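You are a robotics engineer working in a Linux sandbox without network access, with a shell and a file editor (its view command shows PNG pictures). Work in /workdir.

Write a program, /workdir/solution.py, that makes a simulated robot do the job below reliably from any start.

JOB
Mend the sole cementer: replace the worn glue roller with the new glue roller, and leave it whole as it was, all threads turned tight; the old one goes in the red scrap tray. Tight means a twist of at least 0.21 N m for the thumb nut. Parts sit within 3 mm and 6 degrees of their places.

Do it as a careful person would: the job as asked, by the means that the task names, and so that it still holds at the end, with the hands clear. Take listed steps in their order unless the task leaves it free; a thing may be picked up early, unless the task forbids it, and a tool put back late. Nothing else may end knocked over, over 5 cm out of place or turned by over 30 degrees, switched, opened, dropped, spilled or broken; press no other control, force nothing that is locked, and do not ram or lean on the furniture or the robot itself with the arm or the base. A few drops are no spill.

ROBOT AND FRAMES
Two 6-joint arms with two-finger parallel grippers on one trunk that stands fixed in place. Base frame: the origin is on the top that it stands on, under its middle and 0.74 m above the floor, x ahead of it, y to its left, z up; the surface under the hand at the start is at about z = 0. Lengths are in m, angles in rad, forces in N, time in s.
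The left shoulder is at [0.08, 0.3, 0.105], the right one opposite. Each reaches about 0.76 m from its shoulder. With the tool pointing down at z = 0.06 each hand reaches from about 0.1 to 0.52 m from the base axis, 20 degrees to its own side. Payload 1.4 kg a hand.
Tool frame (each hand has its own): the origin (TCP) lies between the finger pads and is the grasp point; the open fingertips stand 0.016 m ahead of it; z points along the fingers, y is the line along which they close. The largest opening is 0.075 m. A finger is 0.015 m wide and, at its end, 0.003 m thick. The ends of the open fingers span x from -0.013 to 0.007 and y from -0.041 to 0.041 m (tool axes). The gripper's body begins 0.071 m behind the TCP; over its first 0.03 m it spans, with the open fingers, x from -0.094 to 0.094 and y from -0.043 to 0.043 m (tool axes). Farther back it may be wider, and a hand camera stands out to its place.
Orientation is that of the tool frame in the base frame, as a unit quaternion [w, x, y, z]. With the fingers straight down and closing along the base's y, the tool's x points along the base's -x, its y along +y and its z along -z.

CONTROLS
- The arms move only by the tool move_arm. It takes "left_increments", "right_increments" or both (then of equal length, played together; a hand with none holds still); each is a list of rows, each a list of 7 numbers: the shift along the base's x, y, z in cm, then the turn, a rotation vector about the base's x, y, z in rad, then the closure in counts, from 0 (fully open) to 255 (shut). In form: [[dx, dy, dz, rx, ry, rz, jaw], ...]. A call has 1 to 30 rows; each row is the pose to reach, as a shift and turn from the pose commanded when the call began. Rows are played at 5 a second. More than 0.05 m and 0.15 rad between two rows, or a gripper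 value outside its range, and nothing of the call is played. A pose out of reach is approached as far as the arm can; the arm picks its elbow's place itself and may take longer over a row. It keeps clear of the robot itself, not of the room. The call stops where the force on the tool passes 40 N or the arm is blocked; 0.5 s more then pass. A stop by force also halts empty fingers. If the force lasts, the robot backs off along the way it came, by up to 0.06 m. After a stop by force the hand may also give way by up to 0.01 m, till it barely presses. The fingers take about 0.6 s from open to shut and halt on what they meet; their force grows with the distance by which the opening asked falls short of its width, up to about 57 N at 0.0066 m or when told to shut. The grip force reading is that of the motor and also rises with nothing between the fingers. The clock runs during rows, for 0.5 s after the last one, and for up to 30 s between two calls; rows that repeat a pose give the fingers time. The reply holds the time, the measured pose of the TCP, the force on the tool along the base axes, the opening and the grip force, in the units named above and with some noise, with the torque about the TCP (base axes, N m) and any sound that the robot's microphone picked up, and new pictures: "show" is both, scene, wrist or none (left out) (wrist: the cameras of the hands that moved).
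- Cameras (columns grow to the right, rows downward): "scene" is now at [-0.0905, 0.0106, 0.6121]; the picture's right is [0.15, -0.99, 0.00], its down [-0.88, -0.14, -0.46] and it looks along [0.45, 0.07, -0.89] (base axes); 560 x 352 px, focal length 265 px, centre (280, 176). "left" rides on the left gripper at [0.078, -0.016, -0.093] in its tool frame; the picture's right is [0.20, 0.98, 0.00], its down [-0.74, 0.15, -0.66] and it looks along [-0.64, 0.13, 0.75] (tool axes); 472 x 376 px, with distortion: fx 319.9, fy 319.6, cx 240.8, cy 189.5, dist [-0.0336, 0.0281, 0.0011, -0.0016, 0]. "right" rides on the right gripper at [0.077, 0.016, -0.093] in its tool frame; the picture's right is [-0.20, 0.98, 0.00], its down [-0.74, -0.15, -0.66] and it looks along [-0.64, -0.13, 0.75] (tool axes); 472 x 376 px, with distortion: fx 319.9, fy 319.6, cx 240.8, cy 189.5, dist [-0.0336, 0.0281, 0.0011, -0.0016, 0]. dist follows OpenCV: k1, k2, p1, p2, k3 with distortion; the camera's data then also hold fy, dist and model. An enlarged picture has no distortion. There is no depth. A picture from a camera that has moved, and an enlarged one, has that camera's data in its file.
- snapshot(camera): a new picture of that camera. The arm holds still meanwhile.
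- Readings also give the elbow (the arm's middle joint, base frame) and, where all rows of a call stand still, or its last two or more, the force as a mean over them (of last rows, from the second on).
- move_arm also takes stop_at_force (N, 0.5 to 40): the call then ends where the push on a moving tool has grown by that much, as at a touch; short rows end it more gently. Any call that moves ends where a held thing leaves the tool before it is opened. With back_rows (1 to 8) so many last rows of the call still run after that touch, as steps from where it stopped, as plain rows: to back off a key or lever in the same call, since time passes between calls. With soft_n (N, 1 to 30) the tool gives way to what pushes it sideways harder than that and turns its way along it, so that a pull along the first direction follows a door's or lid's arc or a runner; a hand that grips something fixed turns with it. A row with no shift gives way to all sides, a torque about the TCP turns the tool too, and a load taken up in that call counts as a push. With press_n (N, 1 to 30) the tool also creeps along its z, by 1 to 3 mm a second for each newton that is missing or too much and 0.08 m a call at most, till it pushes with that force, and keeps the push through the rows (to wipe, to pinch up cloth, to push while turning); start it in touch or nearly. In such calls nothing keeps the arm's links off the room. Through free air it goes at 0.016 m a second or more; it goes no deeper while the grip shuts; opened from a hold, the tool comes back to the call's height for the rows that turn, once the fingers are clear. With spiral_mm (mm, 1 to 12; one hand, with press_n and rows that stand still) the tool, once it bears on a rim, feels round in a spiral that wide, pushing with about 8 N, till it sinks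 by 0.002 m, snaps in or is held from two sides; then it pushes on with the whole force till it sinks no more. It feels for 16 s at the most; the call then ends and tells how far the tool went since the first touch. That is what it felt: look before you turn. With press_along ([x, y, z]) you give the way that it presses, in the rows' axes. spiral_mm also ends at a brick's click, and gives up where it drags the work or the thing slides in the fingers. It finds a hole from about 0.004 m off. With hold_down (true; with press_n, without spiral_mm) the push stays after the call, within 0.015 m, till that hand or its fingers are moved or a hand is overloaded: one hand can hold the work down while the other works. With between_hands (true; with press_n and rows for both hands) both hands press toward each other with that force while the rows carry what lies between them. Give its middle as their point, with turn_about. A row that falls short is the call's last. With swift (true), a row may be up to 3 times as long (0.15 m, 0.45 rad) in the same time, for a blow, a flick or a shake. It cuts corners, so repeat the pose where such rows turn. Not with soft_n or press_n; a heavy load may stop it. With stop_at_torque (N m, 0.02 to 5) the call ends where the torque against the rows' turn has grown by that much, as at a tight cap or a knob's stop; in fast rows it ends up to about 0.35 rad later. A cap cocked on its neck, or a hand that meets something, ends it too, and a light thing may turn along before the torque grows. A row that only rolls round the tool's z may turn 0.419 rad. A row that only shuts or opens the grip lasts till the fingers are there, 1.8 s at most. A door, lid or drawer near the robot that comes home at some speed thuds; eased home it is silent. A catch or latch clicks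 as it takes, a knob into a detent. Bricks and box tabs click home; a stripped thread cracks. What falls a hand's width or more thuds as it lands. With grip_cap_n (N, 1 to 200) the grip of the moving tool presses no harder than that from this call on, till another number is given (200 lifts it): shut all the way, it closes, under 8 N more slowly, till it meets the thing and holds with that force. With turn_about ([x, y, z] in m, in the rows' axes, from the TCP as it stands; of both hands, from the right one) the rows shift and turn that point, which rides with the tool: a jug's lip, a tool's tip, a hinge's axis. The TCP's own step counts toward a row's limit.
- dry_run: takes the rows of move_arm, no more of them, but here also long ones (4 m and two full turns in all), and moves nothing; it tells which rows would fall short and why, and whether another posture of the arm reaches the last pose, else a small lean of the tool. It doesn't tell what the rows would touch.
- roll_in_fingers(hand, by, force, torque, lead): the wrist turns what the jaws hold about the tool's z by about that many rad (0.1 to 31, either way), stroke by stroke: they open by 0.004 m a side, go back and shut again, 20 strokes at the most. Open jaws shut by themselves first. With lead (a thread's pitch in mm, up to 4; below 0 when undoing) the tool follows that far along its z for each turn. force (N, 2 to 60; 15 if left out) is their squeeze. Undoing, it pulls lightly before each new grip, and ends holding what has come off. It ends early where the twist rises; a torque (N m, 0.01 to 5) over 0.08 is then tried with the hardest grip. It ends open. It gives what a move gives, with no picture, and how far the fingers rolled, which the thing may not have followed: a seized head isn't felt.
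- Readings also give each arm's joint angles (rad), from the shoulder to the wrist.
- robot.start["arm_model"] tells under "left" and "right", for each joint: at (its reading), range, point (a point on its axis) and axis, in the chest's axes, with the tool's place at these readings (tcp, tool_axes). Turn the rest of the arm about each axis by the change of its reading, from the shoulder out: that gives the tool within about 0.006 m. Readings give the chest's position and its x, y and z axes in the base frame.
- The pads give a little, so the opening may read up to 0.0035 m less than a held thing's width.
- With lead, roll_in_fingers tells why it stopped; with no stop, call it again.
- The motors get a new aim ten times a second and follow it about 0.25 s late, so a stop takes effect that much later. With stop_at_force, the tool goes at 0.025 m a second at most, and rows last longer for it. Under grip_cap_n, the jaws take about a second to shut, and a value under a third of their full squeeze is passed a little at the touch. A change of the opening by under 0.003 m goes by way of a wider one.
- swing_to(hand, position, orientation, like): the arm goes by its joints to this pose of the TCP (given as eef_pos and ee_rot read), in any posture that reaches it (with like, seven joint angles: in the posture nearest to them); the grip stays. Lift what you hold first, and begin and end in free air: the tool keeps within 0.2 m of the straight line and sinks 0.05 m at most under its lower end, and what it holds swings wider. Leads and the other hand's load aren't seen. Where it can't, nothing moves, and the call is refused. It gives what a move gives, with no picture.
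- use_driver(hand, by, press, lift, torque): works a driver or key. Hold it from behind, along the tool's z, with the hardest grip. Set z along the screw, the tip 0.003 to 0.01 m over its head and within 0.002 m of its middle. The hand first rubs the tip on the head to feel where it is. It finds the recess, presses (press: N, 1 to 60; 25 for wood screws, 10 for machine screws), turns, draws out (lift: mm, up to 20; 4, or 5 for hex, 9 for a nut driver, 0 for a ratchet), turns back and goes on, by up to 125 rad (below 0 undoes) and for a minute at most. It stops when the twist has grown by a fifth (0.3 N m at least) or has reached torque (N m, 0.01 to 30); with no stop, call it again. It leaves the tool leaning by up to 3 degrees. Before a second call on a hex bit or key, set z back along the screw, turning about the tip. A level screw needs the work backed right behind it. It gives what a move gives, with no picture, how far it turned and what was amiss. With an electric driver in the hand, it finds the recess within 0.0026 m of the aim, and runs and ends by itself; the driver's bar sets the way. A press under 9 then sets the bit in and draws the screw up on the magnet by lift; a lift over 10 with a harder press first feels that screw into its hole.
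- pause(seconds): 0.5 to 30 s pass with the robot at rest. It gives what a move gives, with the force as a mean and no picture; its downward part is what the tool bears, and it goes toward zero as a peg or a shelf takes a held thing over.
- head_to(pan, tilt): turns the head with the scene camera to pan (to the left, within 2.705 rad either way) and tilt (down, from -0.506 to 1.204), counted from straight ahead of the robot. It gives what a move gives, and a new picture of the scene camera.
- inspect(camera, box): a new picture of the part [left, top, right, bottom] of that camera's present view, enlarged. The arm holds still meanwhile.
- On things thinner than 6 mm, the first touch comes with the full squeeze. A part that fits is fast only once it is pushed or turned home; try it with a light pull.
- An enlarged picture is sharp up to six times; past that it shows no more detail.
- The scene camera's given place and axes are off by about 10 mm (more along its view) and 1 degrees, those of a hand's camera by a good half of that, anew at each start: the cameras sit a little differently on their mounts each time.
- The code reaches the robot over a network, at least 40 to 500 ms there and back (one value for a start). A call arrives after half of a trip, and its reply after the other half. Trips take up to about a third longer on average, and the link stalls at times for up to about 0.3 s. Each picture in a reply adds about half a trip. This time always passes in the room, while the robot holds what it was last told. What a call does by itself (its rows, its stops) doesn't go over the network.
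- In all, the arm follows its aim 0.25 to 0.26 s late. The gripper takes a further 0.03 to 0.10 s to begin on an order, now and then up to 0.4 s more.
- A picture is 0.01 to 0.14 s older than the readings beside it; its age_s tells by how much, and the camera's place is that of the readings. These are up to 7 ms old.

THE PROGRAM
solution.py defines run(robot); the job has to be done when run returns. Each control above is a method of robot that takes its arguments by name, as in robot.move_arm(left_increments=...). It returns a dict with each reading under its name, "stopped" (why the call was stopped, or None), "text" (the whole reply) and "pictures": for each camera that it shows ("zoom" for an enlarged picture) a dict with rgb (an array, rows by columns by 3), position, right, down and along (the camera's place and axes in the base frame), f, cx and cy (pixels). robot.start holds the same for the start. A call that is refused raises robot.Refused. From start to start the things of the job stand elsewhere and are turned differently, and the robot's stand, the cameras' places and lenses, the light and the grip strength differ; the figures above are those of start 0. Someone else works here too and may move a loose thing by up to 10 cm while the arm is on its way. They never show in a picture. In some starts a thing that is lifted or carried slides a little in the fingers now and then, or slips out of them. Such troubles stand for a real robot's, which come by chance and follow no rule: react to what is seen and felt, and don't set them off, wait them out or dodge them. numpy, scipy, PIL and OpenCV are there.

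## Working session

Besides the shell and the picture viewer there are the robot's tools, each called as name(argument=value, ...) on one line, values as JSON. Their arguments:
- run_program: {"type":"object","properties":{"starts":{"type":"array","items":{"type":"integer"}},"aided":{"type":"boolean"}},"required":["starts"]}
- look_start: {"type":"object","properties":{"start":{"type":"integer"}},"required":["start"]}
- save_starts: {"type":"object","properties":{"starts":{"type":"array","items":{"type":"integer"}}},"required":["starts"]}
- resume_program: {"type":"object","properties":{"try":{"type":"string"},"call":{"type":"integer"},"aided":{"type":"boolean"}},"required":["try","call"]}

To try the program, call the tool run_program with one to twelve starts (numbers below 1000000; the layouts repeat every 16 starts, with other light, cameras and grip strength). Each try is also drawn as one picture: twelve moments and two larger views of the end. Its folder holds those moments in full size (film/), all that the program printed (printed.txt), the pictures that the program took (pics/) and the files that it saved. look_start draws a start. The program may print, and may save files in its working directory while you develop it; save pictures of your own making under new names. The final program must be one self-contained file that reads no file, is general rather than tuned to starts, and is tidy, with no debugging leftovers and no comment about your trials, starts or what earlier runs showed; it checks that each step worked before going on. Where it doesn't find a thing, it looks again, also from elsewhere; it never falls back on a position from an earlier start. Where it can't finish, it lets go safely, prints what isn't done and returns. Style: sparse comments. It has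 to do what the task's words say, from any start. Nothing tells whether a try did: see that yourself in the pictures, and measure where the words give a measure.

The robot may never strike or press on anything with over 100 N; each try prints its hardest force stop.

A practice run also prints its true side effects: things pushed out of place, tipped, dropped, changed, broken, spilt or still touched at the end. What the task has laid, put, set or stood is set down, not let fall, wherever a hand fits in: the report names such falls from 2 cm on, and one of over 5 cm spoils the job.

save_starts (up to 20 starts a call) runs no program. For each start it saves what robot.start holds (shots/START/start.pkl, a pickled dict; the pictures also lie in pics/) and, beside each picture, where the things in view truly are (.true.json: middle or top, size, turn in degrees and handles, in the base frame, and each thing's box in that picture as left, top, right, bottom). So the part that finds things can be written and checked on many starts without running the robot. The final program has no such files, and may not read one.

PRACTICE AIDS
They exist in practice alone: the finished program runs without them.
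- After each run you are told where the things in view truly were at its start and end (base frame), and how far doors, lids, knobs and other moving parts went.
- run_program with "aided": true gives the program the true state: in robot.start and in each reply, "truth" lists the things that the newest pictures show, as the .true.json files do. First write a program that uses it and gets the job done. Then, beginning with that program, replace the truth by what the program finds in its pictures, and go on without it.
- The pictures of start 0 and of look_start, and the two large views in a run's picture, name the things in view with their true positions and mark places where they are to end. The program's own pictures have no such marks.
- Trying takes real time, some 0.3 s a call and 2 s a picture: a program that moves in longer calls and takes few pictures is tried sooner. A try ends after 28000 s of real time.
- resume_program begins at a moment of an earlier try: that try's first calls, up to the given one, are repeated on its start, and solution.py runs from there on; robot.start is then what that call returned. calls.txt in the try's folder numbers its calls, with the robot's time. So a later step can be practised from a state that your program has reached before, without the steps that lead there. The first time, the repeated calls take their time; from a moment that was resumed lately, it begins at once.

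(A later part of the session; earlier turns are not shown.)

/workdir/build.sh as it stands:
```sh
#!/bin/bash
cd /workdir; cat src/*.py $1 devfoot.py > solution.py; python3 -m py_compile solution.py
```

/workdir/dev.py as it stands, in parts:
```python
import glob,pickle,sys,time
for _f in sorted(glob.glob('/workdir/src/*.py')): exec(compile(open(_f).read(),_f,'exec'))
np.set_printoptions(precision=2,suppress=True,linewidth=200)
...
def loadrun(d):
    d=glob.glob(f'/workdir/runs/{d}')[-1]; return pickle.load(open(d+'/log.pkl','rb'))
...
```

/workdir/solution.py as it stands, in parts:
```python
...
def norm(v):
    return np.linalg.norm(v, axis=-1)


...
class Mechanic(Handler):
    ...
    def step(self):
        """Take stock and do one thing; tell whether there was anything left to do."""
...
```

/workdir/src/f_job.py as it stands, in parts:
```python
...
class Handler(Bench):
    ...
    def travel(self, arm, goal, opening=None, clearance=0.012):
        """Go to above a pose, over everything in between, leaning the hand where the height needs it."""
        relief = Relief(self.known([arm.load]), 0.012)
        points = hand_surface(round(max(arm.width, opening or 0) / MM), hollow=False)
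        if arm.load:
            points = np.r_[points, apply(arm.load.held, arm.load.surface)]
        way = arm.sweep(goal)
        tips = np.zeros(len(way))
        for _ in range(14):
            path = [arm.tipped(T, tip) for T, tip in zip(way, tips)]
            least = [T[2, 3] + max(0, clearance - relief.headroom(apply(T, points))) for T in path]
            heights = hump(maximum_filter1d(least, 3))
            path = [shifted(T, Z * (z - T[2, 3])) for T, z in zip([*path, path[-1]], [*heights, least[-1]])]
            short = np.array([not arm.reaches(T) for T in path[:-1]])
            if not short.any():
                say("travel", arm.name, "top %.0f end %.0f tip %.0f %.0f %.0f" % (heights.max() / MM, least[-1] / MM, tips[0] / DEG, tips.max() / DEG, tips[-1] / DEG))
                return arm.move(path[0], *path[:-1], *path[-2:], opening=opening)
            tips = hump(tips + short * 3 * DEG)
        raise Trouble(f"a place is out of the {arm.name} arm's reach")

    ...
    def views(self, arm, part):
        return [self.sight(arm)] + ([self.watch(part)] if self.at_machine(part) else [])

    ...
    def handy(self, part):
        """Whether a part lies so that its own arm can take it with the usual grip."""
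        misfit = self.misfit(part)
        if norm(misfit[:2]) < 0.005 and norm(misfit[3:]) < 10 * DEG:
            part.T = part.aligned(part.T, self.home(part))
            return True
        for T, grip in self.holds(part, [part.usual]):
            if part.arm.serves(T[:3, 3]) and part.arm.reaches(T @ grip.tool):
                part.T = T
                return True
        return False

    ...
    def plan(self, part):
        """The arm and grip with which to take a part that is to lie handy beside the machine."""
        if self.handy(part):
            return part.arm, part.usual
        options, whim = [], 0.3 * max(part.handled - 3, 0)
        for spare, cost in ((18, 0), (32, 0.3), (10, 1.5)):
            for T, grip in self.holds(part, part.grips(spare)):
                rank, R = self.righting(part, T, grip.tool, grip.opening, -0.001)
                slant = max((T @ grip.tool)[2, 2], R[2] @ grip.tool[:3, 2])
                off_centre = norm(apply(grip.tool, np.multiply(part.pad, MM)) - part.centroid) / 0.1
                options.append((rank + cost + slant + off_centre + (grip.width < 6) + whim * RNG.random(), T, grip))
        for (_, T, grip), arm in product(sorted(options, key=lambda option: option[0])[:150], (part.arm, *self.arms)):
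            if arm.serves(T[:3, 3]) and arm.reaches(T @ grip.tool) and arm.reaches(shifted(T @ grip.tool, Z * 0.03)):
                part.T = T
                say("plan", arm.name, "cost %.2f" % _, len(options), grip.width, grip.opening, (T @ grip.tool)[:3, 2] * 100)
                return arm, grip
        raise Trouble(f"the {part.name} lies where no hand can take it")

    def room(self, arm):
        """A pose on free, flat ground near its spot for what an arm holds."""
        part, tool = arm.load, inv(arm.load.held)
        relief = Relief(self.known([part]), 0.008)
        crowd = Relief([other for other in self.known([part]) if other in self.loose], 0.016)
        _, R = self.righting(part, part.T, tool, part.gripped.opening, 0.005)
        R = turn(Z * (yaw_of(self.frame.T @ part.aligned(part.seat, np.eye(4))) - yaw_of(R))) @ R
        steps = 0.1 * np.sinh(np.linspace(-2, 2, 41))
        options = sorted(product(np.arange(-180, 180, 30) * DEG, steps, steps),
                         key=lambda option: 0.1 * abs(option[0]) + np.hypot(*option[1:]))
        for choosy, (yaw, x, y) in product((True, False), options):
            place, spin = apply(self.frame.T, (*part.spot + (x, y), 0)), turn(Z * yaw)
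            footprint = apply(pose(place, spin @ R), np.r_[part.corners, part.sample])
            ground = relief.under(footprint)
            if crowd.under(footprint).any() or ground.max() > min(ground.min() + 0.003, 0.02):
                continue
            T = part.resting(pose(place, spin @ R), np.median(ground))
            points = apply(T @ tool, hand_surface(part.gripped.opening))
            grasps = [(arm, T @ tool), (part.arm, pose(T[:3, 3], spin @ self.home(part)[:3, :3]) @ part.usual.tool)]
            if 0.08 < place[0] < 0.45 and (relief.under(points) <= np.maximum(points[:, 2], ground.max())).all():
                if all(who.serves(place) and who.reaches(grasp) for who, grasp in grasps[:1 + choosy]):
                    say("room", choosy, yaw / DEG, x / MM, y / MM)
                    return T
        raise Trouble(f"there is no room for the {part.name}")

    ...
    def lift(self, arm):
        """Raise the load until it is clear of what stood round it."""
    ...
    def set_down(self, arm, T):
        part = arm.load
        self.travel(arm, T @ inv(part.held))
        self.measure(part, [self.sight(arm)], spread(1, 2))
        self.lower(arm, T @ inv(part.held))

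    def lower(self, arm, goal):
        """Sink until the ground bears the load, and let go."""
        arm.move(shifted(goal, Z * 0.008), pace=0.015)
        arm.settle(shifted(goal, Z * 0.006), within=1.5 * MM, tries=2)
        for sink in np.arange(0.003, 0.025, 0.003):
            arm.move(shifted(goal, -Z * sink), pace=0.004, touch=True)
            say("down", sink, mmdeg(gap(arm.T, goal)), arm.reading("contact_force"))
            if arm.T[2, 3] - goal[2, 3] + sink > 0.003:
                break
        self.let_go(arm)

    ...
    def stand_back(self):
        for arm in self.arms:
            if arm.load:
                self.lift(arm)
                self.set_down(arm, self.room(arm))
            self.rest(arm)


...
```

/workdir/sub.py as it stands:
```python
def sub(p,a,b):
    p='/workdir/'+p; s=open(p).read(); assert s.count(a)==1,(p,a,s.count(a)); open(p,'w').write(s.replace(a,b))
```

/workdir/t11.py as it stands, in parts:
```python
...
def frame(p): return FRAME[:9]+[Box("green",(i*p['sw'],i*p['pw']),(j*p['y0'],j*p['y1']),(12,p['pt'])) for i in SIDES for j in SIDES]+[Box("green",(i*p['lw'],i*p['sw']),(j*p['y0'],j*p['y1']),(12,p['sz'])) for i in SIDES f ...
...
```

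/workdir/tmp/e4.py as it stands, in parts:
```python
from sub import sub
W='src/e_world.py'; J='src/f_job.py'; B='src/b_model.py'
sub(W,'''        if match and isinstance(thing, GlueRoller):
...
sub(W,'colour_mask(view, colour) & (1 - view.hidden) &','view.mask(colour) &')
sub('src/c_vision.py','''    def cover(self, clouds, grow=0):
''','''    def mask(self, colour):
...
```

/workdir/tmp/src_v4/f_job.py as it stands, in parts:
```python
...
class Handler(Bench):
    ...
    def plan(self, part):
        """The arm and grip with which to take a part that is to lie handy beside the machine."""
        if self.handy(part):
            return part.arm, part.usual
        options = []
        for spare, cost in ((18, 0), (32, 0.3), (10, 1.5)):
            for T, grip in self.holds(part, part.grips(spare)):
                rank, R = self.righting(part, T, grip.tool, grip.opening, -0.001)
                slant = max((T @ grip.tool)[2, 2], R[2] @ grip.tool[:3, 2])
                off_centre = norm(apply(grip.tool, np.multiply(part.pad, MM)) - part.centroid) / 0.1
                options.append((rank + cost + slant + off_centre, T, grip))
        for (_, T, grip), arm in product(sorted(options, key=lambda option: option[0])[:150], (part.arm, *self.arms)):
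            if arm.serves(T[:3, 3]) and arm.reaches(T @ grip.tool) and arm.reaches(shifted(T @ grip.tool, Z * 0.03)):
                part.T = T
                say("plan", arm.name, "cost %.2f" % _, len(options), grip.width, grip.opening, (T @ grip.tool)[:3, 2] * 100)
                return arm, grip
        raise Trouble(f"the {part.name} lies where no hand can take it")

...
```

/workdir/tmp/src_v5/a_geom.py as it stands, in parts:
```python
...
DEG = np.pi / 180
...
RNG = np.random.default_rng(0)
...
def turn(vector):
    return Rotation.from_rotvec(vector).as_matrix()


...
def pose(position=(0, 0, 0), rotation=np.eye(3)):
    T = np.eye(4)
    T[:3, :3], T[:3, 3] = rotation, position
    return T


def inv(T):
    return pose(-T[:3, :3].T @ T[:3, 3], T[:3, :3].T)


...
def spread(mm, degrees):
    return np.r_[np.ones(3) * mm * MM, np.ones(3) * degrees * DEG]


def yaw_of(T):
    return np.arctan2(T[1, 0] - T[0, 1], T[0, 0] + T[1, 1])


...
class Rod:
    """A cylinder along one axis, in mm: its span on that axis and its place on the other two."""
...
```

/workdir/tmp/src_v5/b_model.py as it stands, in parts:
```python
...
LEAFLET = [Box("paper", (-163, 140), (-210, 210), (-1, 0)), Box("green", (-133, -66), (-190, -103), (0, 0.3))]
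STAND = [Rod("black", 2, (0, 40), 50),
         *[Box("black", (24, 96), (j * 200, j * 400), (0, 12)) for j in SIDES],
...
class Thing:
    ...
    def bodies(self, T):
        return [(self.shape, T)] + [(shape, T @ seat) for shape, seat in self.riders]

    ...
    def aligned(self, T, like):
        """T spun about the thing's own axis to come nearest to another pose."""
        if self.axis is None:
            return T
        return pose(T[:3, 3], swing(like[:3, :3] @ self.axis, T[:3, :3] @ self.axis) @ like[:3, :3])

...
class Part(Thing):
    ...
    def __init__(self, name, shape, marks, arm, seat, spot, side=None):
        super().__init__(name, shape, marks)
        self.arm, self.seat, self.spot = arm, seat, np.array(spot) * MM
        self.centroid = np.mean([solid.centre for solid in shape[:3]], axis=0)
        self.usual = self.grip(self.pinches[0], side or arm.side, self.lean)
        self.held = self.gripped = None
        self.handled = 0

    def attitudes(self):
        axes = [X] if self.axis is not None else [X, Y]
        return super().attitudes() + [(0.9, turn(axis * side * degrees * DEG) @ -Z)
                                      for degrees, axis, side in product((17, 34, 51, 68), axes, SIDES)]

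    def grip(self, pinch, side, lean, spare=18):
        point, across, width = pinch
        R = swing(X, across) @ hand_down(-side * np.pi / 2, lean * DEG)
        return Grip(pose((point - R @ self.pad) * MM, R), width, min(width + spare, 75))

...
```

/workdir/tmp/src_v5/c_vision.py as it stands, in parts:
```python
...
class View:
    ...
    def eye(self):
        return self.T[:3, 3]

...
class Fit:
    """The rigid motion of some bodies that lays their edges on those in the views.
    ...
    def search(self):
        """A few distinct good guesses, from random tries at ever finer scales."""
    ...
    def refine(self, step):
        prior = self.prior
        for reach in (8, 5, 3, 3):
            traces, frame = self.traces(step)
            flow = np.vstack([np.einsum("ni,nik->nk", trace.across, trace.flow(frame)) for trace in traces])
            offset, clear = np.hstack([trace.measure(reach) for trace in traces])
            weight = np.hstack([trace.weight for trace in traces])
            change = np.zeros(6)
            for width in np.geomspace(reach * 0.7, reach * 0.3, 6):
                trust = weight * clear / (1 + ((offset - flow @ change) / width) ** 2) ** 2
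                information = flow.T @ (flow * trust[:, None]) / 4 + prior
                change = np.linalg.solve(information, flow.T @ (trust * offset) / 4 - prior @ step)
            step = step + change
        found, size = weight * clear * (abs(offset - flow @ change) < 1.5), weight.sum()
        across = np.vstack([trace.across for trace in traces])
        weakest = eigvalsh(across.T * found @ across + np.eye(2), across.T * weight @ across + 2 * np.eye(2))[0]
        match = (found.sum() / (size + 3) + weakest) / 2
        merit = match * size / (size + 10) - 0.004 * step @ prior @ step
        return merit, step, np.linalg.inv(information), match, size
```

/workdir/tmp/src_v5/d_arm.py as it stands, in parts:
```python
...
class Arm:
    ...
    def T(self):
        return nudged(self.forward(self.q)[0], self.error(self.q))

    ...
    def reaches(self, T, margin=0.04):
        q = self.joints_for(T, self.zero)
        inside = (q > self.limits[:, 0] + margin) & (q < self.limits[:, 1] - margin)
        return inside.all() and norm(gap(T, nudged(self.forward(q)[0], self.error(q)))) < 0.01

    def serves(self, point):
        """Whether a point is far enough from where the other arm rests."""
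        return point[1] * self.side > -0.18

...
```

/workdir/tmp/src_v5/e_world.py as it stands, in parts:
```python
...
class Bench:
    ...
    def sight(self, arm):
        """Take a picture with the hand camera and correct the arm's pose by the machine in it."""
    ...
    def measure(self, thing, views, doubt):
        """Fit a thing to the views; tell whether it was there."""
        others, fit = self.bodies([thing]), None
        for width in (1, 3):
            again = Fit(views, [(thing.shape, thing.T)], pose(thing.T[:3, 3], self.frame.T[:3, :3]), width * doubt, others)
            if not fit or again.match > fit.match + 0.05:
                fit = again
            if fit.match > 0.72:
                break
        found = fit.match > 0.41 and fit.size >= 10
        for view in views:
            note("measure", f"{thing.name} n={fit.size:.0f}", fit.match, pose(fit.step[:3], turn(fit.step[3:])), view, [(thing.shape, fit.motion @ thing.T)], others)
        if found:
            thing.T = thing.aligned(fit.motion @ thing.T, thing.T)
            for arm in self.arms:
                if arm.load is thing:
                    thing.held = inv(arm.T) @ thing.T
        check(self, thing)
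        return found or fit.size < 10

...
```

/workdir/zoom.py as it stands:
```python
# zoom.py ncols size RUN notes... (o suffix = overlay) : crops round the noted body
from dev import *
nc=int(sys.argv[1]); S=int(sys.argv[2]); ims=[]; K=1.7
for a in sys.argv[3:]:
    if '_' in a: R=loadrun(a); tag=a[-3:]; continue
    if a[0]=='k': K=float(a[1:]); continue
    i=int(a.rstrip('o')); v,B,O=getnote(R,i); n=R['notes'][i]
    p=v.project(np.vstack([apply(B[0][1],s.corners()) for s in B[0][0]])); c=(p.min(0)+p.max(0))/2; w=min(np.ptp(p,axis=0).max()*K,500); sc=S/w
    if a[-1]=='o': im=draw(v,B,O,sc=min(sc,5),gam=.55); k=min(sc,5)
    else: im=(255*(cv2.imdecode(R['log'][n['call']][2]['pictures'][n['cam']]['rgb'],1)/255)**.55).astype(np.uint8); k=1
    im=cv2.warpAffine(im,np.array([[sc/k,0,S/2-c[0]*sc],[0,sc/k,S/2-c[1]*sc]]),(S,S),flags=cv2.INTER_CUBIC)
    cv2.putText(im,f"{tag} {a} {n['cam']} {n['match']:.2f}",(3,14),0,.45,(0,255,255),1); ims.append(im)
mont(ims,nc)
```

```bash
cd /workdir; python3 - <<'EOF'
from sub import sub
J='src/f_job.py'
sub(J,'''        R = turn(Z * (yaw_of(self.frame.T @ part.aligned(part.seat, np.eye(4))) - yaw_of(R))) @ R
''','''        if R[2, 2] > 0.8:
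            R = turn(Z * (yaw_of(self.frame.T @ part.aligned(part.seat, np.eye(4))) - yaw_of(R))) @ R
        else:   # with its top towards its arm, it can be righted next
            R = turn(Z * (RNG.normal(125 * DEG * part.arm.side, part.whim) - np.arctan2(R[1, 2], R[0, 2]))) @ R
''')
sub(J,'''        options, whim = [], 0.3 * max(part.handled - 3, 0)
''','''        options = []
''')
sub(J,'''                options.append((rank + cost + slant + off_centre + (grip.width < 6) + whim * RNG.random(), T, grip))
''','''                options.append((RNG.normal(rank + cost + slant + off_centre + (grip.width < 6), part.whim / 3), T, grip))
''')
sub('src/b_model.py','''        self.handled = 0

''','''        self.handled = 0

    @property
    def whim(self):
        """How much to vary the way that it is handled, once that has been done often."""
        return 0.3 * np.clip(self.handled - 3, 0, 5)

''')
EOF
awk '/===== round 8 /{p=1} /===== round 13 /{p=0} p' runs/019_start219/log.txt | grep -v "watch\|sight" | grep -v "measure [^n]\|check [^n]" | cut -c1-230 | sed 's/  */ /g' | head -70
```

```text
[396] ===== round 8 t=832.4
[396] travel left top 170 end 170 tip 0 0 0
[402] #128 measure new glue roller n=126 0.77 [ 0. -0.1 -0. 0. 0. -0. ]
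[402] check new glue roller at [ 269.6 -206.5 30. ] rot [ 0. -0. 0.1] err [ 0.6 -0.5 -0. ] true yaw/tilt -90.0 7
[411] ----- fit new glue roller
[411] travel right top 170 end 99 tip 0 0 0
[413] #136 measure new glue roller n=66 0.72 [-0.7 1. 1.3 0.5 0. 0.5]
[413] check new glue roller at [ 268.8 -205.4 31.3] rot [0.5 0. 0.6] err [-0.2 0.6 1.3] true yaw/tilt -90.0 7
[413] travel right top 101 end 83 tip 0 0 0
[415] #138 measure new glue roller n=83 0.74 [-0.3 -0. 1.1 -1. -0. -0.5]
[415] check new glue roller at [ 268.5 -205.5 32.4] rot [-0.5 -0. 0.1] err [-0.5 0.5 2.4] true yaw/tilt -90.0 7
[417] #140 measure new glue roller n=112 0.68 [-0.3 1.3 -2.2 0.3 -0. -0.1]
[417] check new glue roller at [ 268.2 -204.1 30.2] rot [-0.3 -0. 0. ] err [-0.8 1.9 0.2] true yaw/tilt -90.0 7
[421] seized new glue roller 0.0434 55.2
[422] lift [ 0.6 0. -1.7 0.1 -0.3 -0.1] [ 0.8 1.2 -5.5] 0.0434
[423] lift [ 0.8 0. -0.3 0.1 -0.1 0.2] [ 1.6 1.3 -3.4] 0.0434
[424] #142 measure new glue roller n=102 0.72 [-0.2 0.3 -0.4 0.2 0. 0.1]
[424] check new glue roller at [ 268.8 -203.8 65.2] rot [ 0. -0.1 0.3] err [-0.2 2.2 1.2] true yaw/tilt -90.0 7
[424] travel right top 169 end 169 tip 0 0 0
[427] DROP 7 new glue roller from [ 274.4 -123.9 70. ] width 0.0399
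[427] TROUBLE the right arm was stopped: the held thing left the tool
[427] ===== round 9 t=887.8
[427] room True 0.0 -52.10953054937474 63.665358214824145
[427] travel right top 167 end 40 tip 0 0 0
[428] >> move_arm None ["right hand out of reach, approached as far as the arm can: row 17 (row 17: the arm would meet the robot's body; short by 0.006 m and 0.0 rad)"]
[429] #144 measure new glue roller n=98 0.18 [ 0.1 0. -0.1 -0.2 0. 1. ]
[429] check new glue roller at [ 98.2 -98.7 45.3] rot [-0.4 -0.9 0.5] err [ 2.2 -10.7 23.3] true yaw/tilt -84.0 17
[433] >> move_arm stopped in row 6 (right hand): the force on the tool passed its limit at 44 N (the readings are from after the stop); the commanded pose is now the measured one ['stops so far: 1, the hardest at 44 N', 'stoppe
[433] TROUBLE the right arm was stopped: stopped in row 6 (right hand): the force on the tool passed its limit at 44 N (the readings are from after the stop); the commanded pose is now the measured one
[433] ===== round 10 t=899.1
[433] room True 0.0 -52.10953054937474 63.665358214824145
[433] travel right top 91 end 40 tip 0 0 0
[434] >> move_arm stopped in row 5 (right hand): the held thing left the tool; the commanded pose is now the measured one ['stops so far: 1, the hardest at 44 N', 'stopped in row 5 (right hand): the held thing left the tool; th
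[434] TROUBLE the new glue roller slipped out of the fingers
[434] ===== round 11 t=901.0
[435] >> move_arm None ['stops so far: 1, the hardest at 44 N']
[435] travel right top 170 end 170 tip 0 0 0
[436] >> move_arm None ['stops so far: 1, the hardest at 44 N']
[437] >> head_to None ['stops so far: 1, the hardest at 44 N']
[439] #145 find new glue roller odd=0.3 0.76 [ 62.1 -96. 21.8 -0.2 -0.1 7.8]
[439] check new glue roller at [ 62.7 -95.9 22. ] rot [ 0. -0.1 7.4] err [-0.3 -0.9 -0. ] true yaw/tilt -83.0 111
[440] >> head_to None ['stops so far: 1, the hardest at 44 N']
[443] >> head_to None ['stops so far: 1, the hardest at 44 N']
[445] >> head_to None ['stops so far: 1, the hardest at 44 N']
[447] >> head_to None ['stops so far: 1, the hardest at 44 N']
[449] >> head_to None ['stops so far: 1, the hardest at 44 N']
[452] ----- fit new glue roller
[452] travel right top 155 end 91 tip 0 0 0
[453] >> move_arm None ['stops so far: 1, the hardest at 44 N']
[454] #155 measure new glue roller n=73 0.80 [-0.4 0.5 2.8 0.2 0. 0.2]
[454] check new glue roller at [ 62.3 -95.3 24.9] rot [ 0.2 -0. 7.6] err [-0.7 -0.3 2.9] true yaw/tilt -83.0 111
[454] travel right top 87 end 76 tip 0 0 0
[455] >> move_arm None ['stops so far: 1, the hardest at 44 N']
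[456] #157 measure new glue roller n=88 0.76 [ 0.9 0.1 -0.6 -0.1 -0. -0.1]
[456] check new glue roller at [ 63.2 -95.2 24.3] rot [ 0.1 -0. 7.6] err [ 0.2 -0.2 2.3] true yaw/tilt -83.0 111
[457] >> move_arm None ["right hand out of reach, approached as far as the arm can: row 1 (row 1: the arm would meet the robot's body; short by 0.01 m and 0.017 rad)", 'stops so far: 1, the hardest at 44 N']
[458] #159 measure new glue roller n=100 0.78 [-0.1 0.4 -0.1 -0.1 -0. -0.2]
[458] check new glue roller at [ 63.1 -94.9 24.2] rot [ 0.1 -0.1 7.4] err [0.1 0.1 2.2] true yaw/tilt -83.0 111
[459] >> move_arm None ["right hand out of reach, approached as far as the arm can: row 1 (row 1: the arm would meet the robot's body; short by 0.045 m and 0.0 rad)", 'stops so far: 1, the hardest at 44 N']
[460] >> move_arm None ["right hand out of reach, approached as far as the arm can: row 1 (row 1: the arm would meet the robot's body; short by 0.045 m and 0.017 rad)", 'stops so far: 1, the hardest at 44 N']
[461] >> move_arm None ["right hand out of reach, approached as far as the arm can: row 1 (row 1: the arm would meet the robot's body; short by 0.044 m and 0.017 rad)", 'stops so far: 1, the hardest at 44 N']
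[462] >> move_arm None ["right hand out of reach, approached as far as the arm can: row 1 (row 1: the arm would meet the robot's body; short by 0.045 m and 0.017 rad)", 'stops so far: 1, the hardest at 44 N']
[463] >> move_arm None ["right hand out of reach, approached as far as the arm can: row 1 (row 1: the arm would meet the robot's body; short by 0.005 m and 0.017 rad)", 'stops so far: 1, the hardest at 44 N']
[463] seized new glue roller 0.0 42.6
[463] TROUBLE the fingers miss the new glue roller
[463] ===== round 12 t=949.2
[464] >> move_arm None ["right hand out of reach, approached as far as the arm can: row 1 (row 1: the arm would meet the robot's body; short by 0.006 m and 0.017 rad)", 'stops so far: 1, the hardest at 44 N']
[464] travel right top 170 end 170 tip 0 0 0
[465] >> move_arm None ['stops so far: 1, the hardest at 44 N']
[468] >> head_to None ['stops so far: 1, the hardest at 44 N']
```

```bash
cd /workdir; grep -c "out of reach" runs/01[5789]*/log.txt | grep -v ":0"; grep -h -o "row [0-9]*: [a-z][^;]*;" runs/01[789]*/log.txt | cut -d: -f2 | sort | uniq -c; awk '/===== round 12 /{p=1} /===== round 14 /{p=0} p' runs/019_start221/log.txt | grep "check press\|push\|hover\|wiggle\|-----\|check bridge\|slide" | cut -c1-200 | sed 's/  */ /g'; python3 - <<'EOF'
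from dev import *
R=loadrun('019_start221'); last=None
for i,(n,k,r) in enumerate(R['log']):
    for t in r.get('truth',[]):
        if t['name']=='pressure roller' and 'centre' in t and r['pictures'] and i>R['states'][13]['call']-5:
            if t['centre']!=last: print(i,t['centre'],t['yaw'],t['tilt'],end='; ')
            last=t['centre']
print({k:s['call'] for k,s in R['states'].items()})
EOF
```

```text
runs/015_start104/log.txt:2
runs/017_start117/log.txt:1
runs/018_start207/log.txt:2
runs/018_start208/log.txt:1
runs/018_start209/log.txt:1
runs/019_start219/log.txt:23
runs/019_start222/log.txt:5
      5  joint 4 at its end (1 is at the shoulder);
     28  the arm would meet the robot's body;
[541] check pressure roller at [ 177.3 -165.5 17. ] rot [-0. -0.1 0.3] err [-0.7 -0.5 -0. ] true yaw/tilt -90.0 11
[543] check bridge plate at [276.9 67.3 26. ] rot [-0. -0. -0.4] err [-0.1 -0.7 -0. ] true yaw/tilt -90.0 0
[545] ----- fit pressure roller
[548] check pressure roller at [ 177.9 -164.1 16.5] rot [ 0.2 -0.1 0.2] err [-0.1 0.9 -0.5] true yaw/tilt -90.0 11
[550] check pressure roller at [ 177.6 -164.2 16.4] rot [ 0.3 -0.1 0.4] err [-0.4 0.8 -0.6] true yaw/tilt -90.0 11
[552] check pressure roller at [ 177.5 -164. 16.9] rot [-0. -0.1 0.1] err [-0.5 1. -0.1] true yaw/tilt -90.0 11
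[558] check pressure roller at [ 178.4 -164.3 27.2] rot [ 0.3 -0.5 0.3] err [-0.6 0.7 0.2] true yaw/tilt -90.0 10
[561] check pressure roller at [178.3 74.1 161. ] rot [ 0.9 -0.3 0. ] err [0.3 0.1 1. ] true yaw/tilt -90.0 10
[561] slide [-0.1 -0.5 0.1 -0.3 0. -0.4]
[566] check pressure roller at [175.3 70.3 127.2] rot [-0.8 0.2 -0.1] err [0.3 0.3 0.2] true yaw/tilt -90.0 11
[570] hover [ 0.2 -0. 30.2 0.1 0. 0.1]
[571] push 1.2 [-0. 0.1 21. 0.1 -0.1 0. ] [ 1.2 3.7 -2.5]
[572] push -0.8 [ 0.2 0.4 7.4 0.2 -0.1 -0.1] [ 0.8 3.1 -2.7]
[573] push 5.3 [ 0.6 0.6 1.7 0.4 -0.1 -0.1] [0. 1. 0.6]
[578] check pressure roller at [175.4 70.8 99.3] rot [ 1.1 -0.2 -0. ] err [ 0.4 -0.2 -0.7] true yaw/tilt -90.0 11
[582] check bridge plate at [276.8 67.3 26. ] rot [-0. -0. -0.3] err [-0.2 -0.7 0. ] true yaw/tilt -90.0 0
[584] ----- fit bridge plate
[586] check bridge plate at [276.7 67. 25.1] rot [-0.2 0.1 -0.4] err [-0.3 -1. -0.9] true yaw/tilt -90.0 0
[588] check bridge plate at [276.7 66.9 25.1] rot [-0.3 0. -0.3] err [-0.3 -1.1 -0.9] true yaw/tilt -90.0 0
[590] check bridge plate at [276.1 66.6 25.4] rot [-0.2 0.1 -0.4] err [-0.9 -1.4 -0.6] true yaw/tilt -90.0 0
[593] check bridge plate at [276.8 66.3 35.2] rot [ 0.2 0.4 -0.4] err [-0.2 -1.7 -0.8] true yaw/tilt -90.0 1
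[596] check bridge plate at [175.7 68.2 160.9] rot [-0.1 -1.2 -0.1] err [-0.3 0.2 -0.1] true yaw/tilt -90.0 0
[596] slide [ 0.9 -0.3 0.1 0.1 1.3 -0.4]
[600] check bridge plate at [174.5 70. 156.5] rot [-0.3 0.8 -0. ] err [-0.5 0. -0.5] true yaw/tilt -90.0 1
[604] hover [-0.6 0. 21.3 -0. -0. 0.1]
[605] push 1.3 [ 0. -1.1 11.9 -0.2 -0.1 0.1] [ 1.3 -2.1 0.2]
[606] push 1.2 [ 0.1 -0.2 5. -0.2 0. 0.1] [ 1.1 -1.1 0. ]
[607] push 4.3 [ 0.4 -0.7 0.4 -0.5 -0.3 0.1] [ 1.2 -3. 0.6]
[612] check bridge plate at [175.8 69.8 132. ] rot [0. 0.1 0.2] err [-0.2 -0.2 0. ] true yaw/tilt -90.0 0
576 [0.175, 0.071, 0.1] -90.0 11; {0: 6, 1: 106, 2: 197, 3: 212, 4: 246, 5: 276, 6: 308, 7: 343, 8: 381, 9: 439, 10: 478, 11: 490, 12: 536, 13: 578, 14: 612, 15: 713, 16: 822}
```

```bash
cd /workdir; python3 - <<'EOF'
from sub import sub
W='src/e_world.py'; J='src/f_job.py'; B='src/b_model.py'
sub(B,'STAND = [Rod("black", 2, (0, 40), 50),','STAND = [Rod("black", 2, (0, 95), 52),')
sub(W,'''        others, fit = self.bodies([thing]), None
        for width in (1, 3):
            again = Fit(views, [(thing.shape, thing.T)], pose(thing.T[:3, 3], self.frame.T[:3, :3]), width * doubt, others)
            if not fit or again.match > fit.match + 0.05:
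                fit = again
            if fit.match > 0.72:
                break
''','''        others, fit = self.bodies([thing]), None
        holders = [arm for arm in self.arms if arm.load is thing]
        frame = pose(thing.T[:3, 3], self.frame.T[:3, :3])
        for width, enough in ((1, 0.72), (3, 0.45 if holders else 0), (7, 0)):
            again = Fit(views, [(thing.shape, thing.T)], frame, width * doubt, others)
            if not fit or again.match > fit.match + 0.05:
                fit = again
            if fit.match >= enough:
                break
''')
sub(W,'''            for arm in self.arms:
                if arm.load is thing:
                    thing.held = inv(arm.T) @ thing.T
''','''            for arm in holders:
                thing.held = inv(arm.T) @ thing.T
''')
sub(J,'''        self.measure(part, [self.sight(arm)], spread(1, 2))
        self.lower(arm, T @ inv(part.held))
''','''        seen = self.measure(part, [self.sight(arm)], spread(1, 2))
        self.lower(arm, T @ inv(part.held) if seen else arm.T)
''')
sub(J,'np.arange(0.003, 0.025, 0.003)','np.arange(0.003, 0.09, 0.003)')
sub(J,'''            if arm.load:
                self.lift(arm)
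''','''            if arm.load:
                self.measure(arm.load, self.views(arm, arm.load), spread(2, 2))
                self.lift(arm)
''')
sub(J,'''            if part.arm.serves(T[:3, 3]) and part.arm.reaches(T @ grip.tool):
''','''            if len(part.tries) < 3 and part.arm.serves(T[:3, 3]) and part.arm.reaches(T @ grip.tool):
''')
EOF
for s in 217 223 218; do echo == $s; grep -v "watch\|sight\|travel\|>> .*stops so far" runs/019_start$s/log.txt | awk '/DROP |TROUBLE/{p=1} /-----/{if(p)print; p=0} p' | grep -B0 "DROP\|TROUB\|find\|recall\|-----\|check.*\(worn\|gap\|nut\|press\)" | awk '/check/{if(f)print; f=0; next} /find|recall/{f=1; printf "%s %s %s; ", $2,$4,($3=="find")?substr($0,index($0,"odd=")+8,4):"R"substr($0,match($0,/ [01]\.[0-9][0-9] /),5); next} {print}' | cut -c1-900 | sed 's/  */ /g'; done
```

```text
== 217
[227] TROUBLE the bridge plate slipped out of the fingers
--
#49 bridge 0.82; --
[238] check thumb nut at [353.9 20.1 7.6] rot [-0. 0. -0.] err [-0.1 -0.9 -0.4] true yaw/tilt -92.0 0
--
[239] ----- park pressure roller
[276] TROUBLE the gap block slipped out of the fingers
--
#71 gap R 0.51; #72 gap R 0.74; [282] check gap block at [175.5 154.1 93.7] rot [ 0.6 -0.5 -1.6] err [ 0.5 0.1 -0.3] true yaw/tilt 89.0 0
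--
--
--
[291] ----- park gap block
[309] DROP 4 gap block from [355.4 110.9 36.3] width 0.0027
[309] TROUBLE the left arm was stopped: the held thing left the tool
--
--
--
--
--
--
[331] ----- park gap block
[384] DROP 6 worn glue roller from [262.2 238.4 110.2] width 0.0
[384] TROUBLE the worn glue roller slipped out of the fingers
--
#119 worn 0.62; #120 worn 0.63; [391] check worn glue roller at [211. 262.6 22. ] rot [ 0. -0. 91.4] err [ 0. -0.4 -0. ] true yaw/tilt 1.0 14
--
--
--
--
--
[403] ----- park worn glue roller
[405] TROUBLE the worn glue roller is not where it was
--
#131 worn R 0.53; #132 worn 0.52; #133 worn 0.55; #134 worn 0.56; #135 worn 0.49; #136 worn R 0.52; #137 worn 0.55; #138 worn 0.53; #139 worn 0.54; [420] check worn glue roller at [212.3 263.1 22. ] rot [ 0. -0. 91.3] err [ 1.3 0.1 -0. ] true yaw/tilt 1.0 14
--
--
--
--
--
[432] ----- park worn glue roller
[636] TROUBLE the pressure roller is not where it was
--
#269 pressure R 0.04; #270 pressure 0.68; [641] check pressure roller at [ 187.5 -245.5 17. ] rot [-0. 0. 4.8] err [ 0.5 -1.5 -0. ] true yaw/tilt -85.0 64
--
--
--
[648] ----- fit pressure roller
== 223
[283] DROP 4 gap block from [246.5 119.7 152.8] width 0.0
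[283] TROUBLE the gap block slipped out of the fingers
--
#83 gap 0.47; #84 gap 0.34; #85 gap 0.52; #86 gap 0.28; #87 gap 0.09; #88 gap 0.28; #90 gap 0.43; #91 gap 0.48; #92 gap 0.39; #93 gap 0.38; #95 gap 0.50; #96 gap 0.23; #97 gap 0.47; [305] check gap block at [145.8 48.3 95.5] rot [-46.4 57.3 -66.6]
--
--
--
[314] ----- park gap block
[317] TROUBLE the gap block is not where it was
--
#107 gap R 0.51; #108 gap 0.49; #109 gap 0.31; #110 gap R 0.51; #111 gap 0.47; #112 gap 0.08; #113 gap 0.26; #114 gap R 0.55; #115 gap 0.29; #117 gap R 0.15; [341] check gap block at [144.6 48.9 95.1] rot [-46. 57. -67.2]
--
--
--
[350] ----- park gap block
[353] TROUBLE the gap block is not where it was
--
#127 gap R 0.48; #128 gap 0.48; #129 gap 0.34; #130 gap R 0.48; #131 gap 0.47; #132 gap 0.09; #133 gap 0.28; #134 gap R 0.49; #135 gap 0.29; #137 gap R 0.15; #138 gap 0.40; #139 gap 0.52; #140 gap 0.33; #141 gap 0.37; [377] check gap block at [218.5 125.9 47.1] rot [ -0.8 -16.8 14.4]
--
--
--
[386] ----- park gap block
== 218
[248] DROP 3 pressure roller from [202.1 -49.9 150.3] width 0.0
[248] TROUBLE the pressure roller slipped out of the fingers
--
#63 pressure 0.35; #64 pressure 0.27; #65 pressure 0.13; #66 pressure 0.32; #67 pressure 0.38; #68 pressure 0.33; #70 pressure 0.40; #71 pressure 0.35; #72 pressure 0.17; #74 pressure 0.43; #75 pressure 0.26; #76 pressure 0.28; #77 pressure 0.36; #79 pressure 0.21; #80 pressure 0.40; #82 pressure 0.31; #83 pressure 0.40; #84 pressure 0.39; #85 pressure 0.48; #87 pressure 0.46; #88 pressure 0.37; #90 pressure 0.31; #91 pressure 0.28; #93 pressure 0.59; [288] check pressure roller at [395.5 -79.4 32.6] rot [-1.2 0. 0.1]
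--
--
[296] ----- park thumb nut
[347] TROUBLE the pressure roller lies where no hand can take it
--
#131 pressure R 0.12; #132 pressure 0.35; #133 pressure 0.21; #134 pressure 0.16; #135 pressure R 0.12; #136 pressure 0.36; #137 pressure 0.40; #138 pressure R 0.12; #139 pressure 0.34; #141 pressure R 0.26; #143 pressure R 0.28; #144 pressure 0.30; #145 pressure 0.39; #146 pressure 0.14; #148 pressure R 0.26; #149 pressure 0.48; #151 pressure R 0.40; #152 pressure 0.27; #153 pressure 0.42; #155 pressure R 0.32; #156 pressure 0.26; #157 pressure 0.30; #158 pressure 0.47; #160 pressure R 0.07; #161 pressure 0.48; #162 pressure 0.37; #164 pressure R 0.00; #165 pressure 0.39; #166 pressure 0.27; #168 pressure R 0.28; #169 pressure 0.48; #170 pressure 0.31; #171 pressure 0.32; #172 pressure 0.37; #174 pressure R 0.00; #175 pressure 0.32; #176 pressure 0.31; #178 pressure R 0.00; #179 pressure 0.53; [399] check pressure roller at [422.8 -68.2 17. ] rot [-0. 0.1 3.3]
--
--
[402] ----- park pressure roller
[402] TROUBLE the pressure roller lies where no hand can take it
--
#185 pressure R 0.16; #186 pressure 0.31; #187 pressure 0.37; #188 pressure 0.14; #189 pressure R 0.13; #190 pressure 0.35; #191 pressure 0.40; #192 pressure R 0.14; #193 pressure 0.34; #195 pressure R 0.27; #196 pressure 0.32; #198 pressure R 0.29; #199 pressure 0.51; #200 pressure 0.35; [429] check pressure roller at [201.3 -51.7 72.7] rot [67.3 15.9 14.1]
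--
--
[432] ----- park gap block
[841] DROP 12 thumb nut from [258.3 96.6 123.7] width 0.0
[841] TROUBLE the thumb nut slipped out of the fingers
--
#438 thumb 0.07; find nut R 0.00; #439 thumb 0.12; find nut R 0.00; #440 thumb 0.02; #441 thumb 0.18; #443 thumb 0.47; #446 thumb 0.39; #447 thumb 0.35; #449 thumb 0.62; [869] check thumb nut at [237.1 124.7 19.6] rot [-180. 1. -0.]
--
--
[874] ----- park thumb nut
[880] TROUBLE the thumb nut is not where it was
--
#459 thumb R 0.00; #460 thumb R 0.01; #461 thumb 0.07; #462 thumb 0.07; #463 thumb 0.08; #464 thumb R 0.00; #465 thumb R 0.01; find nut R 0.00; #466 thumb 0.09; #467 thumb 0.07; #468 thumb 0.04; #469 thumb R 0.00; #470 thumb R 0.01; #471 thumb 0.22; #473 thumb R 0.58; [908] check thumb nut at [237.6 124.1 19.6] rot [-108.8 143.4 0. ]
--
--
[913] ----- park thumb nut
```

```bash
cd /workdir; grep "^\[405\].*measure" runs/019_start217/log.txt; grep "^\[880\].*measure" runs/019_start218/log.txt; python3 zoom.py 6 300 k1.8 019_start217 130o 130 120o 019_start218 93o 179o 199o 63o 458o 458 449o 019_start223 85o 139o
```

```text
[405] #130 measure worn glue roller n=48 0.40 [-0.6 -1.1  2.7 -0.   0.2  2. ]
[880] #458 measure thumb nut n=46 0.40 [-0.4  0.4 -0.1 -0.   0.  -0. ]
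```

View /workdir/tmp/a.png

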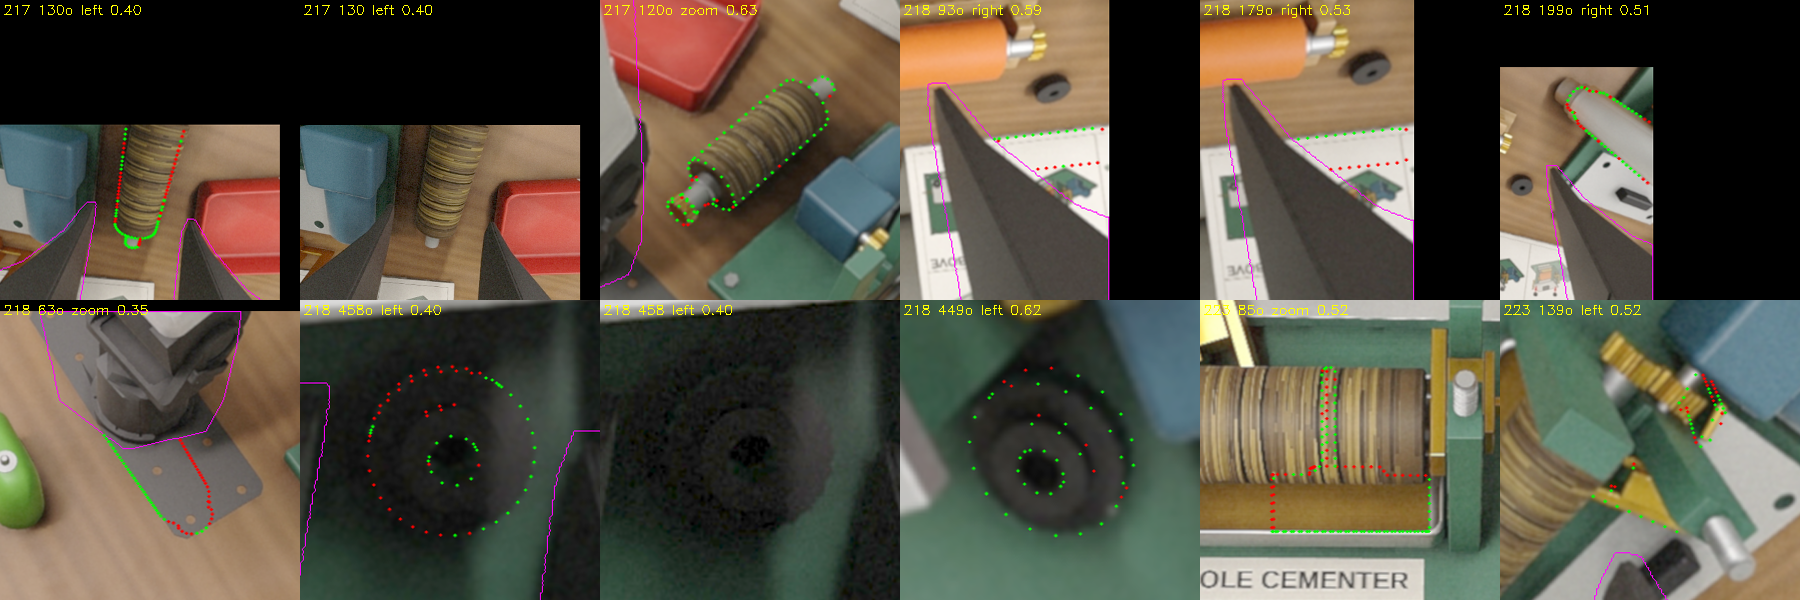

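```bash
cd /workdir; python3 - <<'EOF'
from sub import sub
W='src/e_world.py'
sub(W,'found = fit.match > 0.41 and fit.size >= 10','found = fit.match > min(0.34 + 15 * norm(fit.step[:3]), 0.43) and fit.size >= 10')
sub('src/c_vision.py','across.T * found @ across + np.eye(2),','across.T * found @ across + np.eye(2) / 2,')
EOF
cat > strip.py <<'EOF'
# src -> clean solution.py
import glob,re,ast
s=''.join(open(f).read() for f in sorted(glob.glob('src/*.py')))
s=re.sub(r'        for view in views:\n +note\(.*\n','',s)
s=re.sub(r'^ +(note|say|check)\(.*\n','',s,flags=re.M)
s=re.sub(r'staged\(self, (range\(\d+\))\)',r'\1',s)
s=re.sub(r'\n+(# -----)',r'\n\n\n\1',s)
ast.parse(s); assert not re.search(r'\b(note|say|check|mmdeg|staged)\(',s)
open('solution.py','w').write(s); L=s.split('\n'); print(len(L),'lines; long:',[i+1 for i,l in enumerate(L) if len(l)>120])
EOF
python3 strip.py; python3 -m pyflakes solution.py; export OMP_NUM_THREADS=1; python3 t21.py; python3 - <<'EOF'
import glob,re,numpy as np
from collections import defaultdict
D=defaultdict(list)
for f in glob.glob('runs/019*/log.txt'):
    L=open(f).read().split('\n')
    for a,b in zip(L,L[1:]):
        m=re.search(r'measure (.*) n=(\d+) ([\d.]+) \[(.*?)\]',a); e=re.search(r'err \[(.*?)\]',b)
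        if m and e: D[m[1],np.linalg.norm(np.array(e[1].split(),float))<14].append((float(m[3]),round(float(np.linalg.norm(np.array(m[4].split()[:3],float))))))
for k in sorted(D): x=sorted(D[k]); print(k[0],bool(k[1]),len(x),x[:5] if k[1] else x[-6:])
EOF
```

```text
1733 lines; long: [1109, 1353, 1732]
bridge plate      hand n=40 true p0/10/50 [0.83 0.88 0.9 ] count 76 step 0.1 | false p50/90/100 [0.31 0.52 0.64]
bridge plate      head n=40 true p0/10/50 [0.62 0.68 0.7 ] count 145 step 0.5 | false p50/90/100 [0.25 0.45 0.76]
gap block         hand n=40 true p0/10/50 [0.6  0.61 0.67] count 45 step 0.2 | false p50/90/100 [0.21 0.29 0.4 ]
gap block         head n=40 true p0/10/50 [0.63 0.67 0.75] count 73 step 0.2 | false p50/90/100 [0.17 0.3  0.5 ]
new glue roller   hand n=30 true p0/10/50 [0.62 0.66 0.73] count 93 step 0.1 | false p50/90/100 [0.25 0.37 0.47]
new glue roller   head n=40 true p0/10/50 [0.6  0.72 0.78] count 120 step 0.2 | false p50/90/100 [0.23 0.31 0.45]
pressure roller   hand n=40 true p0/10/50 [0.45 0.51 0.65] count 118 step 0.3 | false p50/90/100 [0.21 0.32 0.43]
pressure roller   head n=40 true p0/10/50 [0.58 0.66 0.71] count 120 step 0.2 | false p50/90/100 [0.24 0.32 0.45]
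scrap tray        hand n=16 true p0/10/50 [0.76 0.78 0.83] count 61 step 0.2 | false p50/90/100 [0.46 0.81 0.83]
scrap tray        head n=40 true p0/10/50 [0.5  0.56 0.66] count 68 step 0.6 | false p50/90/100 [0.39 0.59 0.81]
sight             hand n=38 true p0/10/50 [0.29 0.52 0.71] count 107 step 0.2 | false p50/90/100 [0.19 0.4  0.54]
thumb nut         hand n=34 true p0/10/50 [0.56 0.67 0.74] count 35 step 0.5 | false p50/90/100 [0.08 0.18 0.22]
thumb nut         head n=27 true p0/10/50 [0.26 0.66 0.69] count 41 step 0.1 | false p50/90/100 [0.05 0.1  0.33]
worn glue roller  hand n=30 true p0/10/50 [0.48 0.58 0.64] count 98 step 0.2 | false p50/90/100 [0.22 0.41 0.62]
worn glue roller  head n=34 true p0/10/50 [0.56 0.67 0.78] count 98 step 0.3 | false p50/90/100 [0.28 0.4  0.5 ]
bridge plate True 280 [(0.64, 0), (0.65, 0), (0.65, 0), (0.65, 0), (0.66, 0)]
gap block False 13 [(0.39, 62), (0.46, 2), (0.46, 3), (0.54, 2), (0.56, 5), (0.58, 1)]
gap block True 792 [(0.42, 4), (0.5, 1), (0.5, 1), (0.5, 2), (0.51, 2)]
new glue roller False 1 [(0.18, 0)]
new glue roller True 239 [(0.63, 1), (0.64, 1), (0.65, 1), (0.66, 0), (0.66, 1)]
pressure roller False 2 [(0.09, 5), (0.26, 45)]
pressure roller True 286 [(0.41, 5), (0.45, 1), (0.46, 3), (0.47, 2), (0.49, 3)]
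scrap tray False 7 [(0.74, 1), (0.76, 0), (0.76, 0), (0.78, 1), (0.79, 0), (0.79, 0)]
scrap tray True 270 [(0.46, 0), (0.47, 0), (0.47, 0), (0.47, 0), (0.47, 0)]
thumb nut False 4 [(0.2, 29), (0.21, 17), (0.25, 0), (0.25, 0)]
thumb nut True 758 [(0.4, 1), (0.41, 1), (0.45, 1), (0.5, 2), (0.52, 2)]
worn glue roller True 226 [(0.4, 3), (0.48, 2), (0.49, 2), (0.49, 3), (0.52, 0)]
python3.13: No module named pyflakes
```

```bash
cd /workdir; for f in runs/019*/log.txt; do echo -n "${f:14:3} "; awk '/----- scrap/{p=1} /=====/{p=0} p' $f | grep -A1 "measure scrap" | sed 's/.*\(#[0-9]*\) measure scrap tray/\1/; s/.*err/err/; s/true.*//' | tr '\n' ' ' | sed 's/  */ /g'; grep "measure scrap" $f | awk '{print $7,$2}' | sort | head -1; done
```

```text
212 #112 n=62 0.88 [-3.6 1.5 -1.4 0.1 -0. 1.5] err [-1. 3.8 -1.9] 0.46 #597
213 #129 n=51 0.74 [ 6.7 9.5 -15.8 0.1 -0.3 0.7] err [-2.1 7.3 -3.4] 0.70 #81
214 #112 n=63 0.91 [ 0.8 0.3 -1.5 0. -0. 0.1] err [ 0.6 1.3 -2. ] 0.50 #274
215 #112 n=57 0.65 [-5.4 5.8 -2. -1.6 0.1 0.6] err [-2.1 10.6 -3.5] 0.60 #164
216 #153 n=61 0.88 [-4.4 0.9 -2.4 -0. 0. 1.5] err [-1.6 3.8 -2.9] 0.50 #71
217 #178 n=60 0.80 [ 2. 0.8 -0.2 0. 0. 0.8] err [-0.5 2. -0.7] 0.63 #24
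218 #298 n=65 0.83 [-5.3 2.2 -1.8 0.1 -0.1 1.5] err [-3.2 4.7 -2.3] 0.48 #357
219 #121 n=63 0.87 [-1. 0.1 -4.9 0.3 -0. -1.2] err [-2.5 0.9 -5.4] 0.63 #208
220 #112 n=64 0.84 [-4.7 1.7 -1.1 0.1 -0. 1. ] err [-4.2 3.9 -1.6] 0.53 #53
221 #116 n=66 0.76 [-1.8 -0.8 -2.5 -0.1 -0.1 -0.6] err [-3.9 -0.7 -3. ] 0.63 #57
222 #203 n=58 0.78 [ 1.9 0.4 -1. -0.2 -0. -0.1] err [ 2.8 1.8 -1.5] 0.50 #169
223 #203 n=59 0.80 [-4.4 -1.5 -3.2 0. -0.1 -0.4] err [ 0.3 2. -3.7] 0.47 #309
```

```bash
cd /workdir; python3 zoom.py 4 470 k1.25 019_start212 597o 019_start223 309o 019_start213 81o 019_start215 112o
```

```text
(no output)
```

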